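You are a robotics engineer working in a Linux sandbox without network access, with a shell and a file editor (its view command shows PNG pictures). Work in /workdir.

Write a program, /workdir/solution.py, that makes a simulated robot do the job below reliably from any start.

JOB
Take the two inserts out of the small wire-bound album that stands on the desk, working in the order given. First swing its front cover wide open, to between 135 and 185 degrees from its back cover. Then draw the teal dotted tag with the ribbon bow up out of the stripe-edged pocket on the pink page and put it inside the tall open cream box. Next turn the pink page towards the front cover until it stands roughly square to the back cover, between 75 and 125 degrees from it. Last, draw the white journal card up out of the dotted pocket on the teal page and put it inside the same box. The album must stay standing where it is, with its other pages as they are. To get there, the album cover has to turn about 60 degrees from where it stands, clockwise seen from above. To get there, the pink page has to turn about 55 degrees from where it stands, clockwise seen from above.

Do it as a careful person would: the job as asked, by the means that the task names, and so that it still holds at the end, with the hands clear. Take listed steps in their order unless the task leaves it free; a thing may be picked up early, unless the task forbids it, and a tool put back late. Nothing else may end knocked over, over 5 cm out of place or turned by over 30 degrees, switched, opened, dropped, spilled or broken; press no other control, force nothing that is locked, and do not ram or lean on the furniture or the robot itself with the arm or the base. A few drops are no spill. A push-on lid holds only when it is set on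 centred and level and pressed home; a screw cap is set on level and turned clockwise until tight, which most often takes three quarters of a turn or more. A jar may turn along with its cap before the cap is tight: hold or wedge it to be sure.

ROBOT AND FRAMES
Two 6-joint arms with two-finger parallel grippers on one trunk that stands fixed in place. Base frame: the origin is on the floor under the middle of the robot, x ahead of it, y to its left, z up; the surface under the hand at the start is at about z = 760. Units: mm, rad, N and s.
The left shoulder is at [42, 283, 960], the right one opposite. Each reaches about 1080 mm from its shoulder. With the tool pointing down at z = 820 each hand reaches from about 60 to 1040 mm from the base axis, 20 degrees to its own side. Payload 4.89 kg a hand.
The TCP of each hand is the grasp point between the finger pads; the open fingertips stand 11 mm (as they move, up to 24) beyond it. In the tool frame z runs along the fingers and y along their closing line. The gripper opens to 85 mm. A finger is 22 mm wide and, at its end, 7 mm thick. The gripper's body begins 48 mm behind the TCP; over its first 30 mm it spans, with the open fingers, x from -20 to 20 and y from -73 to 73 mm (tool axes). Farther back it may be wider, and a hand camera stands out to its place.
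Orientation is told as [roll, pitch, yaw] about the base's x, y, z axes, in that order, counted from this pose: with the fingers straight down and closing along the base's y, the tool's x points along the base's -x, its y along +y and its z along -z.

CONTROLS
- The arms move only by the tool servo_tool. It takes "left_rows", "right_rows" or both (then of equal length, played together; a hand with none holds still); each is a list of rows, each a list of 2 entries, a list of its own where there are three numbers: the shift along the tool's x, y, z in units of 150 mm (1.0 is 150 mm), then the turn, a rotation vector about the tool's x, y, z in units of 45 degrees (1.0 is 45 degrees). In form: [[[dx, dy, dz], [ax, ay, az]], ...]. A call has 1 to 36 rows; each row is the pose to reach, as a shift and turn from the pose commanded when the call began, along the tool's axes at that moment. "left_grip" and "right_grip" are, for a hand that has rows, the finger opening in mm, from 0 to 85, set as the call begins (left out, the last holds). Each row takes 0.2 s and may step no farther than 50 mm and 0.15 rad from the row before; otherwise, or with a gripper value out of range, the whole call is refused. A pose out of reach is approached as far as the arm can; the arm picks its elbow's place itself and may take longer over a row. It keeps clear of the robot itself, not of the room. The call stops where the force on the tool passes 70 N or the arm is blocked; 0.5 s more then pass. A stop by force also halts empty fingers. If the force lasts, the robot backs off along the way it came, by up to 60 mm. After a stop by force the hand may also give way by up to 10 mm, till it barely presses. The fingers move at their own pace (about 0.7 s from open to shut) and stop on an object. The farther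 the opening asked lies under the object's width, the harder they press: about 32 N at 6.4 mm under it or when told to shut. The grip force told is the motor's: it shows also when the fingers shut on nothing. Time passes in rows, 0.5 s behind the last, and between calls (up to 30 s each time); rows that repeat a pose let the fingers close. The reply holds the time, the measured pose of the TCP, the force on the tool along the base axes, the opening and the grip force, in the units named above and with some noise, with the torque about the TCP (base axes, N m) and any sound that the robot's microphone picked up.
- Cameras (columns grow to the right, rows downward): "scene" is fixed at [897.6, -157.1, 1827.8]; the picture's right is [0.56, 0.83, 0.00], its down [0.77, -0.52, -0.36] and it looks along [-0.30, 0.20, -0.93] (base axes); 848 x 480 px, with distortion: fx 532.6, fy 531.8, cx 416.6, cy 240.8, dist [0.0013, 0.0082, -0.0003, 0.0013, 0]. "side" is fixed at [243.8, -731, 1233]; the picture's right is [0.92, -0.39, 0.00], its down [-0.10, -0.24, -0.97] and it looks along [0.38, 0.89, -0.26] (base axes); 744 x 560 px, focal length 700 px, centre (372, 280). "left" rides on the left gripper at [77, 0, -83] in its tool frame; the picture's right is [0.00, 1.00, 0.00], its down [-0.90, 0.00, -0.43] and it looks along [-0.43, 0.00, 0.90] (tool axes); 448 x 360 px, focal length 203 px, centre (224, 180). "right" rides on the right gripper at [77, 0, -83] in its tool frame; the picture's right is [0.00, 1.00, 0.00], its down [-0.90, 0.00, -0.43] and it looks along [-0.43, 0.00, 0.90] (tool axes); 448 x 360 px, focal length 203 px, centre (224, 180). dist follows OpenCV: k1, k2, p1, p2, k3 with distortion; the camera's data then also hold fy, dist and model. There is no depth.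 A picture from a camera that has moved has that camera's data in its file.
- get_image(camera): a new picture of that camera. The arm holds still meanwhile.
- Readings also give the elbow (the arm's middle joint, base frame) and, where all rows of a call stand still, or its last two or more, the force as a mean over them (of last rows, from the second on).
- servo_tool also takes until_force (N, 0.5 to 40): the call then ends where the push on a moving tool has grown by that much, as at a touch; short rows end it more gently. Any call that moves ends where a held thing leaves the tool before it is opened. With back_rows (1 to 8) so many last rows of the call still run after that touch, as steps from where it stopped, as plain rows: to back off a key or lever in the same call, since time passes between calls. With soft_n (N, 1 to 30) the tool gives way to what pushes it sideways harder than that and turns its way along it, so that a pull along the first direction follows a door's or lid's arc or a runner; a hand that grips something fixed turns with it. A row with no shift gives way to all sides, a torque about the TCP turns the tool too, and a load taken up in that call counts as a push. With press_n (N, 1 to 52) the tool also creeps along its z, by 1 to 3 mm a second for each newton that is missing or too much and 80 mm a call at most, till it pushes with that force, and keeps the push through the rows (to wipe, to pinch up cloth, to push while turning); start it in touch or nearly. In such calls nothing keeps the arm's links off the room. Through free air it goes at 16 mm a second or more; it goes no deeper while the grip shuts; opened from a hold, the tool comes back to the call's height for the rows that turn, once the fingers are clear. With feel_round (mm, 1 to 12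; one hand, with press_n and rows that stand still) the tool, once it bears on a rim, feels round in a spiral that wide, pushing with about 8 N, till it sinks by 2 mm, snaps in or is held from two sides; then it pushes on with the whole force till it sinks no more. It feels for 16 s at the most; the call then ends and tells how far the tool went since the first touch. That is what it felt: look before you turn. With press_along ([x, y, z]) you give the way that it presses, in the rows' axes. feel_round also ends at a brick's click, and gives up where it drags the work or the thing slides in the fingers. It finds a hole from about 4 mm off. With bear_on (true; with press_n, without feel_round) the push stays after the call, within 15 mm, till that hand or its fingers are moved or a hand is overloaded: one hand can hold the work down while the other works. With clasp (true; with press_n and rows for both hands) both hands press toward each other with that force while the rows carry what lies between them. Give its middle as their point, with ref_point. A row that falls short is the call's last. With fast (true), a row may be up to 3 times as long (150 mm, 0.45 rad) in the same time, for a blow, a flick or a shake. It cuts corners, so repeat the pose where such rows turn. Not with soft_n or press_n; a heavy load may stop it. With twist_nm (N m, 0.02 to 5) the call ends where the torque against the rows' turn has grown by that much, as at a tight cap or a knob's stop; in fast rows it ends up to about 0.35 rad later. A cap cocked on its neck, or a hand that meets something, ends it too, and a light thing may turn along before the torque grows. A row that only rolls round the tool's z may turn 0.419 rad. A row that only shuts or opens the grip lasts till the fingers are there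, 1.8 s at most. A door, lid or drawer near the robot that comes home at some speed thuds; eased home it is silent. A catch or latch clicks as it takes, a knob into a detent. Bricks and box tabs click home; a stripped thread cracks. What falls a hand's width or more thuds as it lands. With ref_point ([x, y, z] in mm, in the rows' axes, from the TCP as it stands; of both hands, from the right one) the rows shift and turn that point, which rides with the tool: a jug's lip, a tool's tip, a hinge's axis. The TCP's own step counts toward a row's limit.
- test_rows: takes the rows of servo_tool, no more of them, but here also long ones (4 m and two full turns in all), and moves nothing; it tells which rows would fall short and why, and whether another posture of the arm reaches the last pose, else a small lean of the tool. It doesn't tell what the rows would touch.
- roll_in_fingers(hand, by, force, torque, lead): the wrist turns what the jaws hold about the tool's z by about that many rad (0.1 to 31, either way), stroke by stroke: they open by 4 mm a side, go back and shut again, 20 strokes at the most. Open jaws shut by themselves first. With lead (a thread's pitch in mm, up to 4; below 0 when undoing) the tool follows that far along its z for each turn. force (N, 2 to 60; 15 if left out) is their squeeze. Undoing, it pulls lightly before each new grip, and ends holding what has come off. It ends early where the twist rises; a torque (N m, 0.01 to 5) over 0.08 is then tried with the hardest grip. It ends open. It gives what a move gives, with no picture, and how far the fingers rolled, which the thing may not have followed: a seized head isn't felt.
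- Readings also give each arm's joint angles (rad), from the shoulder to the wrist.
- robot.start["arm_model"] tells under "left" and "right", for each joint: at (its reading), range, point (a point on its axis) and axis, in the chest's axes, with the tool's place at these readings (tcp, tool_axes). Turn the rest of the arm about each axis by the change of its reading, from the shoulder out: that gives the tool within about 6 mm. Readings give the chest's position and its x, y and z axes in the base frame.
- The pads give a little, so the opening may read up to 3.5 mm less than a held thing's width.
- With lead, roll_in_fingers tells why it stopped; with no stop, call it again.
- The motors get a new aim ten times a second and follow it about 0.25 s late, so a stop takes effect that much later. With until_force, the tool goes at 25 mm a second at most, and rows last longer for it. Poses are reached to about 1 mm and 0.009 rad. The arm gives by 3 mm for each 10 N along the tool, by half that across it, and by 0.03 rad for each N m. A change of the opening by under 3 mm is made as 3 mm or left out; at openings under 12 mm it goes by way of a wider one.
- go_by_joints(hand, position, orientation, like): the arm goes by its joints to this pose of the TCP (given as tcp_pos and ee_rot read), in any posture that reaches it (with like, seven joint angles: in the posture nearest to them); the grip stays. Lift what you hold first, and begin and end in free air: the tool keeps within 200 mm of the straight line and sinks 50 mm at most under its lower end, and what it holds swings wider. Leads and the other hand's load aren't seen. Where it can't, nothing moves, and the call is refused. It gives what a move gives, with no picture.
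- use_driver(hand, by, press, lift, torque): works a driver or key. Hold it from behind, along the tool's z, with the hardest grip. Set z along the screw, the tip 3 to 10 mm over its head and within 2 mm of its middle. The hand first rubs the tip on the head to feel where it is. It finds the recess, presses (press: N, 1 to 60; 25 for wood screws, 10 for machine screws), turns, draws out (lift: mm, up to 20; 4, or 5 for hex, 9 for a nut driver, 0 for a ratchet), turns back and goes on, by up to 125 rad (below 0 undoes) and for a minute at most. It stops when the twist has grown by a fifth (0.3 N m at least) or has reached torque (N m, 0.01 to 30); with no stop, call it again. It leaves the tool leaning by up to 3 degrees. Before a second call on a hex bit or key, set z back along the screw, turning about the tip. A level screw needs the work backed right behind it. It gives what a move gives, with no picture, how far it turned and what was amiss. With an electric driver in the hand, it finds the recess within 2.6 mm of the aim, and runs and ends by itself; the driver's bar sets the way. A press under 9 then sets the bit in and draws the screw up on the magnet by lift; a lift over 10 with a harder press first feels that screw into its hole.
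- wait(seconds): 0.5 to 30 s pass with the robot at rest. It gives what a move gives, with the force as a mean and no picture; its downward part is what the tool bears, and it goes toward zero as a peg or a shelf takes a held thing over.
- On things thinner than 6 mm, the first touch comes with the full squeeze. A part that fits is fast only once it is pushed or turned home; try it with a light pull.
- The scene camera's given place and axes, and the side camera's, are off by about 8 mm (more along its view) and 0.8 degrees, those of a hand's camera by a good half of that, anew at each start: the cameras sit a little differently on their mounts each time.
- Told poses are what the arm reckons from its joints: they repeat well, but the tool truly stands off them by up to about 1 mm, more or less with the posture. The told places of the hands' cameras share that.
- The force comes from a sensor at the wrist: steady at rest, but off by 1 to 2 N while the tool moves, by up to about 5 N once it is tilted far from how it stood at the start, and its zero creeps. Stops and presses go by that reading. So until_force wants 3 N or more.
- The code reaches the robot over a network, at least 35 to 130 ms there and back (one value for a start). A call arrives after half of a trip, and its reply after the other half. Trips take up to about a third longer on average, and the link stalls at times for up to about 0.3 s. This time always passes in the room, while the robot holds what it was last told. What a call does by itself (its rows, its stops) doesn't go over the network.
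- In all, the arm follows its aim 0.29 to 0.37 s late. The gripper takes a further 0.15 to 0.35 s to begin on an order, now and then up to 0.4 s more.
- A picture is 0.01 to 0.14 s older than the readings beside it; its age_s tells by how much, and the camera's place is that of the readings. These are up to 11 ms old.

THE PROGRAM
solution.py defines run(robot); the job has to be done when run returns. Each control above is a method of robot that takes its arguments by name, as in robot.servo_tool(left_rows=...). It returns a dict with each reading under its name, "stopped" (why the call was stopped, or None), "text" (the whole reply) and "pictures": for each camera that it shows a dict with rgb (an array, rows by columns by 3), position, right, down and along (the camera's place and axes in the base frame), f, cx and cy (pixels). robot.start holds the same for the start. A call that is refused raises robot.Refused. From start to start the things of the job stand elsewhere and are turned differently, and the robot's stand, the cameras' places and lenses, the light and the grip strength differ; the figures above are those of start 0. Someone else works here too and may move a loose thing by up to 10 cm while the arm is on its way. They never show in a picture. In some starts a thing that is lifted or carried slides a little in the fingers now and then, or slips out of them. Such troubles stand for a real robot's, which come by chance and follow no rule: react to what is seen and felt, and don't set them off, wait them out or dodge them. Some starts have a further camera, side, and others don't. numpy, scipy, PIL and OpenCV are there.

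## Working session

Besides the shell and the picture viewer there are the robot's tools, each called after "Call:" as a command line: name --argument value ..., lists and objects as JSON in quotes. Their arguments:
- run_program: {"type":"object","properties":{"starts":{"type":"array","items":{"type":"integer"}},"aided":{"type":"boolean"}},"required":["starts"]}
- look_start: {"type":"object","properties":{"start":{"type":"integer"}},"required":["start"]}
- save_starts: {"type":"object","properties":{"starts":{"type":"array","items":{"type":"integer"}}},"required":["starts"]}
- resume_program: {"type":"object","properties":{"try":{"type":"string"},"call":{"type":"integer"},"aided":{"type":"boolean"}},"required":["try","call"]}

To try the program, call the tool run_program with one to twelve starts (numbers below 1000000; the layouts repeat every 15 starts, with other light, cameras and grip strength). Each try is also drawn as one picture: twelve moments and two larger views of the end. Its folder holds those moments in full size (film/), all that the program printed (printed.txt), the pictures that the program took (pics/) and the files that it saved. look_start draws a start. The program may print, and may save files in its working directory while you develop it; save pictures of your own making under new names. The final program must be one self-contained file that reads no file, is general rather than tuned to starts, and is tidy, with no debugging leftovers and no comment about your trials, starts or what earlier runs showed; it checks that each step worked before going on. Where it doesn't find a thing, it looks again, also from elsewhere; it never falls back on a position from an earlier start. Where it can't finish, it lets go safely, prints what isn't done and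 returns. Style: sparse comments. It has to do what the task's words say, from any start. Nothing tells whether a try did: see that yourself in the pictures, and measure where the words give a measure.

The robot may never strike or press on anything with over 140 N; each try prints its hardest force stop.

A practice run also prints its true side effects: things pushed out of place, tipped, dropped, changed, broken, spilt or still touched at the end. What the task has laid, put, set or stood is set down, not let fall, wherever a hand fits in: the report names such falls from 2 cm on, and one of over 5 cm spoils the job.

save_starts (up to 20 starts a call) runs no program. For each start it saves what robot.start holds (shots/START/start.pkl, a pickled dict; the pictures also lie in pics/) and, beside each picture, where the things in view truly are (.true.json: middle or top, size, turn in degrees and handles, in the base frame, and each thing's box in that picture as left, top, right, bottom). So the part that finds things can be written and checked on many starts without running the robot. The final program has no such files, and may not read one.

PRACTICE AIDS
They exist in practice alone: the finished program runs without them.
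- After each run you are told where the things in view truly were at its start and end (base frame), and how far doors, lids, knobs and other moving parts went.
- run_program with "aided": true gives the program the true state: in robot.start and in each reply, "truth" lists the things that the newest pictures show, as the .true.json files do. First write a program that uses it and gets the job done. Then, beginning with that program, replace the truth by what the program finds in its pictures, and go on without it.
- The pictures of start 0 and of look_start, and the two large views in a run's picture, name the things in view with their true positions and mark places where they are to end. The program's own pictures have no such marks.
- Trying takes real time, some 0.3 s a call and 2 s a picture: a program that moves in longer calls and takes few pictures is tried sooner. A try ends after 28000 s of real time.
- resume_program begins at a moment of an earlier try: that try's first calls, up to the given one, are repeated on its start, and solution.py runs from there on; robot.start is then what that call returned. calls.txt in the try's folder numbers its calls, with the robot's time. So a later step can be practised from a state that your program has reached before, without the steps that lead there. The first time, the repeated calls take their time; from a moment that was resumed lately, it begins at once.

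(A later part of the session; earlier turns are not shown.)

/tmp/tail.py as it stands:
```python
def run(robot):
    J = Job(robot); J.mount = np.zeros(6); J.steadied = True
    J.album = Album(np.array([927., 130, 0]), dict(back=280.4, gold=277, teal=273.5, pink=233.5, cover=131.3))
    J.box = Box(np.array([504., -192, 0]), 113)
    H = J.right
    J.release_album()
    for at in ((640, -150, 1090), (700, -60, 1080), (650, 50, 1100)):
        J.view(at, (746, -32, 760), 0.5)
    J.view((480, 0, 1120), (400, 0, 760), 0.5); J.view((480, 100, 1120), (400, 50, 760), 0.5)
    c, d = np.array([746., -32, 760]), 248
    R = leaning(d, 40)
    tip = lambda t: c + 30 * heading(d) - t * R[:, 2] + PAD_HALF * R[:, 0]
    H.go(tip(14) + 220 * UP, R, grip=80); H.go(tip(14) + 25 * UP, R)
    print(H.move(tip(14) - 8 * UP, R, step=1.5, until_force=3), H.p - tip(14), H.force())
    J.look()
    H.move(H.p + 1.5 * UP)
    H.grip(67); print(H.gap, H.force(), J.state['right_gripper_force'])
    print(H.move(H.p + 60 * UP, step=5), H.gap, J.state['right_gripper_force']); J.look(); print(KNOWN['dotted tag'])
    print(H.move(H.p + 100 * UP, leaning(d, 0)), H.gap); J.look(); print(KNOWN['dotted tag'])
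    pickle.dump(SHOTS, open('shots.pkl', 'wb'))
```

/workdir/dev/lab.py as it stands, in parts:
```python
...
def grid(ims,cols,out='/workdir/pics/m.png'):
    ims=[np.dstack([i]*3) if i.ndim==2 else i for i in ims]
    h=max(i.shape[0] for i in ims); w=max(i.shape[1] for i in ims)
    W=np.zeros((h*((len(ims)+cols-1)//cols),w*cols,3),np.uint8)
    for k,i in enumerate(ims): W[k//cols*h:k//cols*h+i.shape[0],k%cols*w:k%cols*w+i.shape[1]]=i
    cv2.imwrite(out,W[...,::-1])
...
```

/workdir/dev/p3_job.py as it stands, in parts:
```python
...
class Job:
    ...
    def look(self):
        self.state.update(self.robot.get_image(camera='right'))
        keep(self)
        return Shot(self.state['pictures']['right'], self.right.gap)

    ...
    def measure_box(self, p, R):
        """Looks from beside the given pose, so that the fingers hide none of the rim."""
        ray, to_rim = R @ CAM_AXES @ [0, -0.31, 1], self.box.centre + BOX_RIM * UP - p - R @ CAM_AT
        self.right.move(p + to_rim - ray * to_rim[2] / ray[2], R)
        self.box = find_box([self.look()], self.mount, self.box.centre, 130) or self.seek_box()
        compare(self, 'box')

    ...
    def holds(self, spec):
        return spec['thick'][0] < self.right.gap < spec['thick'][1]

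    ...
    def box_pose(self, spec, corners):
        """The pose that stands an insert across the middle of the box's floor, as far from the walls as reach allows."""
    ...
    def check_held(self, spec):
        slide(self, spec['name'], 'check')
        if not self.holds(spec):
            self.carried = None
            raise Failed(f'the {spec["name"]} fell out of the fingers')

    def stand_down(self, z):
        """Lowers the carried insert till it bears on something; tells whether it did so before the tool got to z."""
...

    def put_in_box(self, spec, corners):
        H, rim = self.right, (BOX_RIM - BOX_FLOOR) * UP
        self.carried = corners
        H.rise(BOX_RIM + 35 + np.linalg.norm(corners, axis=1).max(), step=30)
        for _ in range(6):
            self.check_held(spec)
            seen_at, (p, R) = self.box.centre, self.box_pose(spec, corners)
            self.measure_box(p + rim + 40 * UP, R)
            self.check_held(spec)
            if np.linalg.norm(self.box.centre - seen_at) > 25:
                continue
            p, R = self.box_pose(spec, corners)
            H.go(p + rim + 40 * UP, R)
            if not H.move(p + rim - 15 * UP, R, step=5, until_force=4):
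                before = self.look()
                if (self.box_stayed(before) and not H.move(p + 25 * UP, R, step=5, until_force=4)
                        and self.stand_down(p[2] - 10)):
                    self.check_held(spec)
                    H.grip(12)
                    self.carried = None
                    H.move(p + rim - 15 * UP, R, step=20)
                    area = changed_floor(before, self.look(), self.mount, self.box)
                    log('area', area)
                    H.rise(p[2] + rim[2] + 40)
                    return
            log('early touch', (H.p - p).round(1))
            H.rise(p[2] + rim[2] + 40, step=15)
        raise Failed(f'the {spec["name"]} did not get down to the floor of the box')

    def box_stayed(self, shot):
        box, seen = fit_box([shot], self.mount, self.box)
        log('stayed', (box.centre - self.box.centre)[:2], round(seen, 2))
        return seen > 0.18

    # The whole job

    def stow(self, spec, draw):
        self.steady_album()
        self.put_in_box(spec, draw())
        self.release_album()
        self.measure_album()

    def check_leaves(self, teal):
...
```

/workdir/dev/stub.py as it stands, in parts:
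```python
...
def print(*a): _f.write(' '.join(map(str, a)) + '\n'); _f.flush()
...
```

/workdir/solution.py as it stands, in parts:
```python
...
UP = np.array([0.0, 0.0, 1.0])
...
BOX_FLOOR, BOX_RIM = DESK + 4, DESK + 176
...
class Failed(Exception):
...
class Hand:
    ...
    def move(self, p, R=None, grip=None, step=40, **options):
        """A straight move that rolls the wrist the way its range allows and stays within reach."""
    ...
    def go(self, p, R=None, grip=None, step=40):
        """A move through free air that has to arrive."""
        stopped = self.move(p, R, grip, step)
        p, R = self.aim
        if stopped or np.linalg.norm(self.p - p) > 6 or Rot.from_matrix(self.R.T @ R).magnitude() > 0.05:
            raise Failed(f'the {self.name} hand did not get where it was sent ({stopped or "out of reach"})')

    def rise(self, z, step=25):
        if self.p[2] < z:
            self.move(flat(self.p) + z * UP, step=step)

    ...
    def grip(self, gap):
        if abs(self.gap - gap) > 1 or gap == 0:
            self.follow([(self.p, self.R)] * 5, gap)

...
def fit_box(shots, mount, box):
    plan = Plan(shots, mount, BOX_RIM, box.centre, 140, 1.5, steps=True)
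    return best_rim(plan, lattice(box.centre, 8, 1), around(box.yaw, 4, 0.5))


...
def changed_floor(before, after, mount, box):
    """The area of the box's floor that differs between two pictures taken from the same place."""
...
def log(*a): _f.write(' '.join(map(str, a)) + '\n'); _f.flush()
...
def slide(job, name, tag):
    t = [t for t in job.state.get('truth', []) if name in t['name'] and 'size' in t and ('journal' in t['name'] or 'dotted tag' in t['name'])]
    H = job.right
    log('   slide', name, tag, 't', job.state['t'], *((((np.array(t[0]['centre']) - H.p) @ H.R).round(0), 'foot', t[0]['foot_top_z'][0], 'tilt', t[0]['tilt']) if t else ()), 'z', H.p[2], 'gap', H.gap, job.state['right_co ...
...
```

Call:
resume_program --try "037_start61" --call 55 --aided true

```text
start 61: the program crashed; ended at 126 s after 16 calls; force stops 0; side effects: photo box is still touched; picture: runs/038_start61/film.png
truly, at the start (base frame, mm): album cover middle [826.0, 135.0, 822.0], turned to 100.0 degrees (shut 0.0, open 194.0); dotted tag middle [890.0, 81.0, 840.0], turned -125.0 degrees; photo box middle [504.0, -192.0, 848.0], turned 113.0 degrees; pink page middle [875.0, 56.0, 820.0], turned to 45.0 degrees (shut 0.0, open 186.0); journal card middle [937.0, 1.0, 848.0], turned -86.0 degrees
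truly, at the end (base frame, mm): album cover middle [863.0, 209.0, 822.0], turned to 148.6 degrees (shut 0.0, open 194.0); dotted tag middle [746.0, -32.0, 762.0], turned -22.0 degrees; photo box middle [505.0, -192.0, 847.0], turned 113.0 degrees; pink page middle [872.0, 57.0, 820.0], turned to 46.7 degrees (shut 0.0, open 186.0); journal card middle [937.0, 1.0, 848.0], turned -86.0 degrees; teal page middle [936.0, 32.0, 823.0], turned to 6.6 degrees (shut 0.0, open 182.0); gold dotted page middle [945.0, 34.0, 826.0], turned to 3.0 degrees (shut 0.0, open 178.0); scrapbook album middle [944.0, 38.0, 822.0], turned -90.0 degrees; scrapbook layout middle [1055.0, -85.0, 913.0], turned -90.0 degrees; blank chipboard tag middle [788.0, -390.0, 764.0], turned -87.0 degrees; white paint bottle middle [996.0, -340.0, 810.0], turned -112.0 degrees; lid middle [996.0, -340.0, 856.0], turned -112.0 degrees; teal paint bottle middle [1012.0, -386.0, 810.0], turned -80.0 degrees; blank chipboard tag middle [792.0, -485.0, 764.0], turned -92.0 degrees; craft mat middle [830.0, -485.0, 761.0], turned -90.0 degrees
truly, parts that move: album cover turns from 0 (shut) to 194 (open) degrees: 100 at the start, 100 to 148.6 on the way, 148.6 at the end; pink page turns from 0 (shut) to 186 (open) degrees: 45 at the start, 45 to 46.8 on the way, 46.7 at the end; teal page turns from 0 (shut) to 182 (open) degrees: 6.8 at the start, 6.6 to 6.8 on the way, 6.6 at the end; gold dotted page turns from 0 (shut) to 178 (open) degrees: 3.2 at the start, 3 to 3.2 on the way, 3 at the end; clips drawer slides from 0 (shut) to 240 (open) mm: -0 at the start, -0 to -0 on the way, -0 at the end; gold drawer slides from 0 (shut) to 240 (open) mm: 0 at the start, 0 to 0 on the way, 0 at the end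; twine drawer slides from 0 (shut) to 240 (open) mm: 0 at the start, 0 to 0 on the way, 0 at the end; brads drawer slides from 0 (shut) to 240 (open) mm: -0 at the start, -0 to -0 on the way, -0 at the end
Traceback (most recent call last):
  File "solution.py", line 911, in run
    H.go(tip(14) + 220 * UP, R, grip=80); H.go(tip(14) + 25 * UP, R)
                                          ~~~~^^^^^^^^^^^^^^^^^^^^^^
  File "solution.py", line 174, in go
    raise Failed(f'the {self.name} hand did not get where it was sent ({stopped or "out of reach"})')
<run_path>.Failed: the right hand did not get where it was sent (stopped in row 5 (right hand): the arm was blocked; the commanded pose is now the measured one)
```

```bash
cd /workdir; python - <<'E'
exec(open('dev/lab.py').read())
fs=sorted(glob.glob('runs/038_start61/pics/*_right.png')); print(fs)
ims=[cv2.imread(f)[...,::-1] for f in fs[-5:]]
ims.append(cv2.resize(cv2.imread(sorted(glob.glob('runs/038_start61/film/*'))[-1])[...,::-1],(448,280)))
grid(ims,3)
E
sed -i 's/R = leaning(d, 40)/R = leaning(d, 15)/' /tmp/tail.py; cat dev/p1_motion.py dev/p2_eyes.py dev/p3_job.py dev/dbg.py /tmp/tail.py > solution.py
```

```text
['runs/038_start61/pics/070_right.png', 'runs/038_start61/pics/078_right.png', 'runs/038_start61/pics/080_right.png', 'runs/038_start61/pics/082_right.png', 'runs/038_start61/pics/084_right.png', 'runs/038_start61/pics/087_right.png']
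```

View /workdir/pics/m.png

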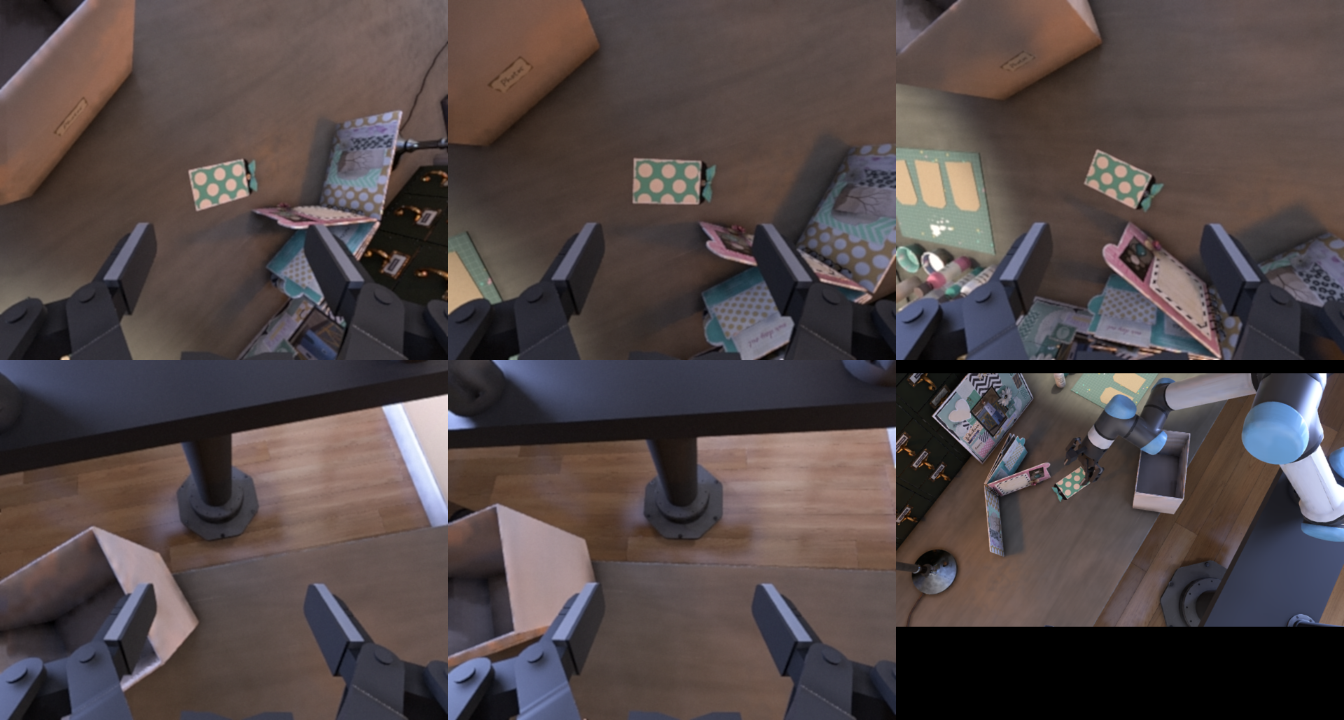

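Call:
resume_program --try "037_start61" --call 55 --aided true

```text
start 61: the program ran to its end; ended at 141 s after 26 calls; force stops 0; side effects: dotted tag is still touched; picture: runs/039_start61/film.png
truly, at the start (base frame, mm): album cover middle [826.0, 135.0, 822.0], turned to 100.0 degrees (shut 0.0, open 194.0); dotted tag middle [890.0, 81.0, 840.0], turned -125.0 degrees; photo box middle [504.0, -192.0, 848.0], turned 113.0 degrees; pink page middle [875.0, 56.0, 820.0], turned to 45.0 degrees (shut 0.0, open 186.0); journal card middle [937.0, 1.0, 848.0], turned -86.0 degrees
truly, at the end (base frame, mm): album cover middle [863.0, 209.0, 822.0], turned to 148.6 degrees (shut 0.0, open 194.0); dotted tag middle [743.0, -39.0, 906.0], turned -21.0 degrees; photo box middle [504.0, -192.0, 848.0], turned 113.0 degrees; pink page middle [872.0, 57.0, 820.0], turned to 46.7 degrees (shut 0.0, open 186.0); journal card middle [937.0, 1.0, 848.0], turned -86.0 degrees; teal page middle [936.0, 32.0, 823.0], turned to 6.6 degrees (shut 0.0, open 182.0); gold dotted page middle [945.0, 34.0, 826.0], turned to 3.0 degrees (shut 0.0, open 178.0); scrapbook album middle [944.0, 38.0, 822.0], turned -90.0 degrees; scrapbook layout middle [1055.0, -85.0, 913.0], turned -90.0 degrees; blank chipboard tag middle [788.0, -390.0, 764.0], turned -87.0 degrees; lid middle [996.0, -340.0, 856.0], turned -112.0 degrees; white paint bottle middle [996.0, -340.0, 810.0], turned -112.0 degrees; lid middle [1012.0, -386.0, 856.0], turned -80.0 degrees
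truly, parts that move: album cover turns from 0 (shut) to 194 (open) degrees: 100 at the start, 100 to 148.6 on the way, 148.6 at the end; pink page turns from 0 (shut) to 186 (open) degrees: 45 at the start, 45 to 46.7 on the way, 46.7 at the end; gold dotted page turns from 0 (shut) to 178 (open) degrees: 3 at the start, 3 to 3 on the way, 3 at the end; teal page turns from 0 (shut) to 182 (open) degrees: 6.6 at the start, 6.6 to 6.6 on the way, 6.6 at the end; purple drawer slides from 0 (shut) to 240 (open) mm: 0 at the start, 0 to 0 on the way, 0 at the end; twine drawer slides from 0 (shut) to 240 (open) mm: 0 at the start, 0 to 0 on the way, 0 at the end; white drawer slides from 0 (shut) to 240 (open) mm: 0 at the start, 0 to 0 on the way, 0 at the end; yellow drawer slides from 0 (shut) to 240 (open) mm: 0 at the start, 0 to 0 on the way, 0 at the end
stopped in row 21 (right hand): the force on the tool changed by as much as was asked; the commanded pose now lies on the row's line, as far along as the tool got [ 0.31530828 -0.47636374 -1.06997106] [-0.1  0.2 -0.1]
70.0 [-0.7  0.2  3.6] 17.5
None 70.0 18.7
{'name': 'dotted tag', 'centre': [746.0, -33.0, 812.0], 'size': [70.0, 3.0, 129.0], 'yaw': -22.0, 'tilt': 104, 'foot_top_z': [794.0, 830.0]}
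None 69.6
{'name': 'dotted tag', 'centre': [743.0, -39.0, 906.0], 'size': [70.0, 3.0, 129.0], 'yaw': -21.0, 'tilt': 119, 'foot_top_z': [873.0, 939.0]}
```

```bash
cd /workdir; python - <<'E'
p='dev/p3_job.py'; s=open(p).read()
a=s.index("    def put_in_box(self, spec, corners):"); b=s.index("    # The whole job")
s=s[:a]+'''    def leave_in_box(self, spec, p, R):
        """Lowers the insert to the floor and lets go; tells whether it got there."""
        H, mouth = self.right, p + (BOX_RIM - BOX_FLOOR - 15) * UP
        if H.move(mouth, R, step=5, until_force=4):
            return False
        before = self.look()
        if fit_box([before], self.mount, self.box)[1] < 0.18:
            return False
        down = not H.move(p + 25 * UP, R, step=5, until_force=4) and self.stand_down(p[2] - 10)
        slide(self, spec['name'], 'check')
        if not self.holds(spec):
            print(f'The {spec["name"]} left the fingers early, inside the box.')
        elif not down:
            return False
        H.grip(12)
        self.carried = None
        H.move(mouth, R, step=20)
        log('area', changed_floor(before, self.look(), self.mount, self.box))
        if changed_floor(before, self.look(), self.mount, self.box) < 500:
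            raise Failed(f'the {spec["name"]} is not to be seen in the box')
        return True

    def put_in_box(self, spec, corners):
        H, over = self.right, (BOX_RIM - BOX_FLOOR + 40) * UP
        self.carried = corners
        H.rise(BOX_RIM + 35 + np.linalg.norm(corners, axis=1).max(), step=30)
        for _ in range(6):
            self.check_held(spec)
            seen_at, (p, R) = self.box.centre, self.box_pose(spec, corners)
            self.measure_box(p + over, R)
            self.check_held(spec)
            if np.linalg.norm(self.box.centre - seen_at) > 25:
                continue
            p, R = self.box_pose(spec, corners)
            H.go(p + over, R)
            done = self.leave_in_box(spec, p, R)
            H.rise((p + over)[2], step=20)
            if done:
                return
            log('early touch', (H.p - p).round(1))
        raise Failed(f'the {spec["name"]} did not get down to the floor of the box')

'''+s[b:]
s=s.replace("        log('area', changed_floor(before, self.look(), self.mount, self.box))\n","")
open(p,'w').write(s)
E
cat > dev/final.py <<'E'
import re
s=''.join(open(f'/workdir/dev/{n}.py').read() for n in ('p1_motion','p2_eyes','p3_job'))
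s=''.join(l for l in s.splitlines(True) if not re.match(r'\s*(log|slide|keep|compare|after)\(',l))
open('/workdir/solution.py','w').write(s.rstrip()+'\n')
compile(s,'solution.py','exec'); print('final',s.count('\n'),'lines; longest',max(map(len,s.splitlines())))
E
python dev/final.py; python -m pyflakes solution.py 2>&1 | head; grep -n -i -E "truth|log\(|pickle|open\(" solution.py
```

```text
final 837 lines; longest 129
python3.13: No module named pyflakes
306:            image = np.log(cv2.remap(shot.rgb.astype(np.float32), pixels, None, cv2.INTER_LINEAR) + 12)
348:        total = total + np.log(maximum_filter1d(seen, width, axis=0)[width // 2:][:len(backs)])
416:    change = cv2.GaussianBlur(np.log((after.rgb + 12.0) / (before.rgb + 12.0)), None, 2)
```

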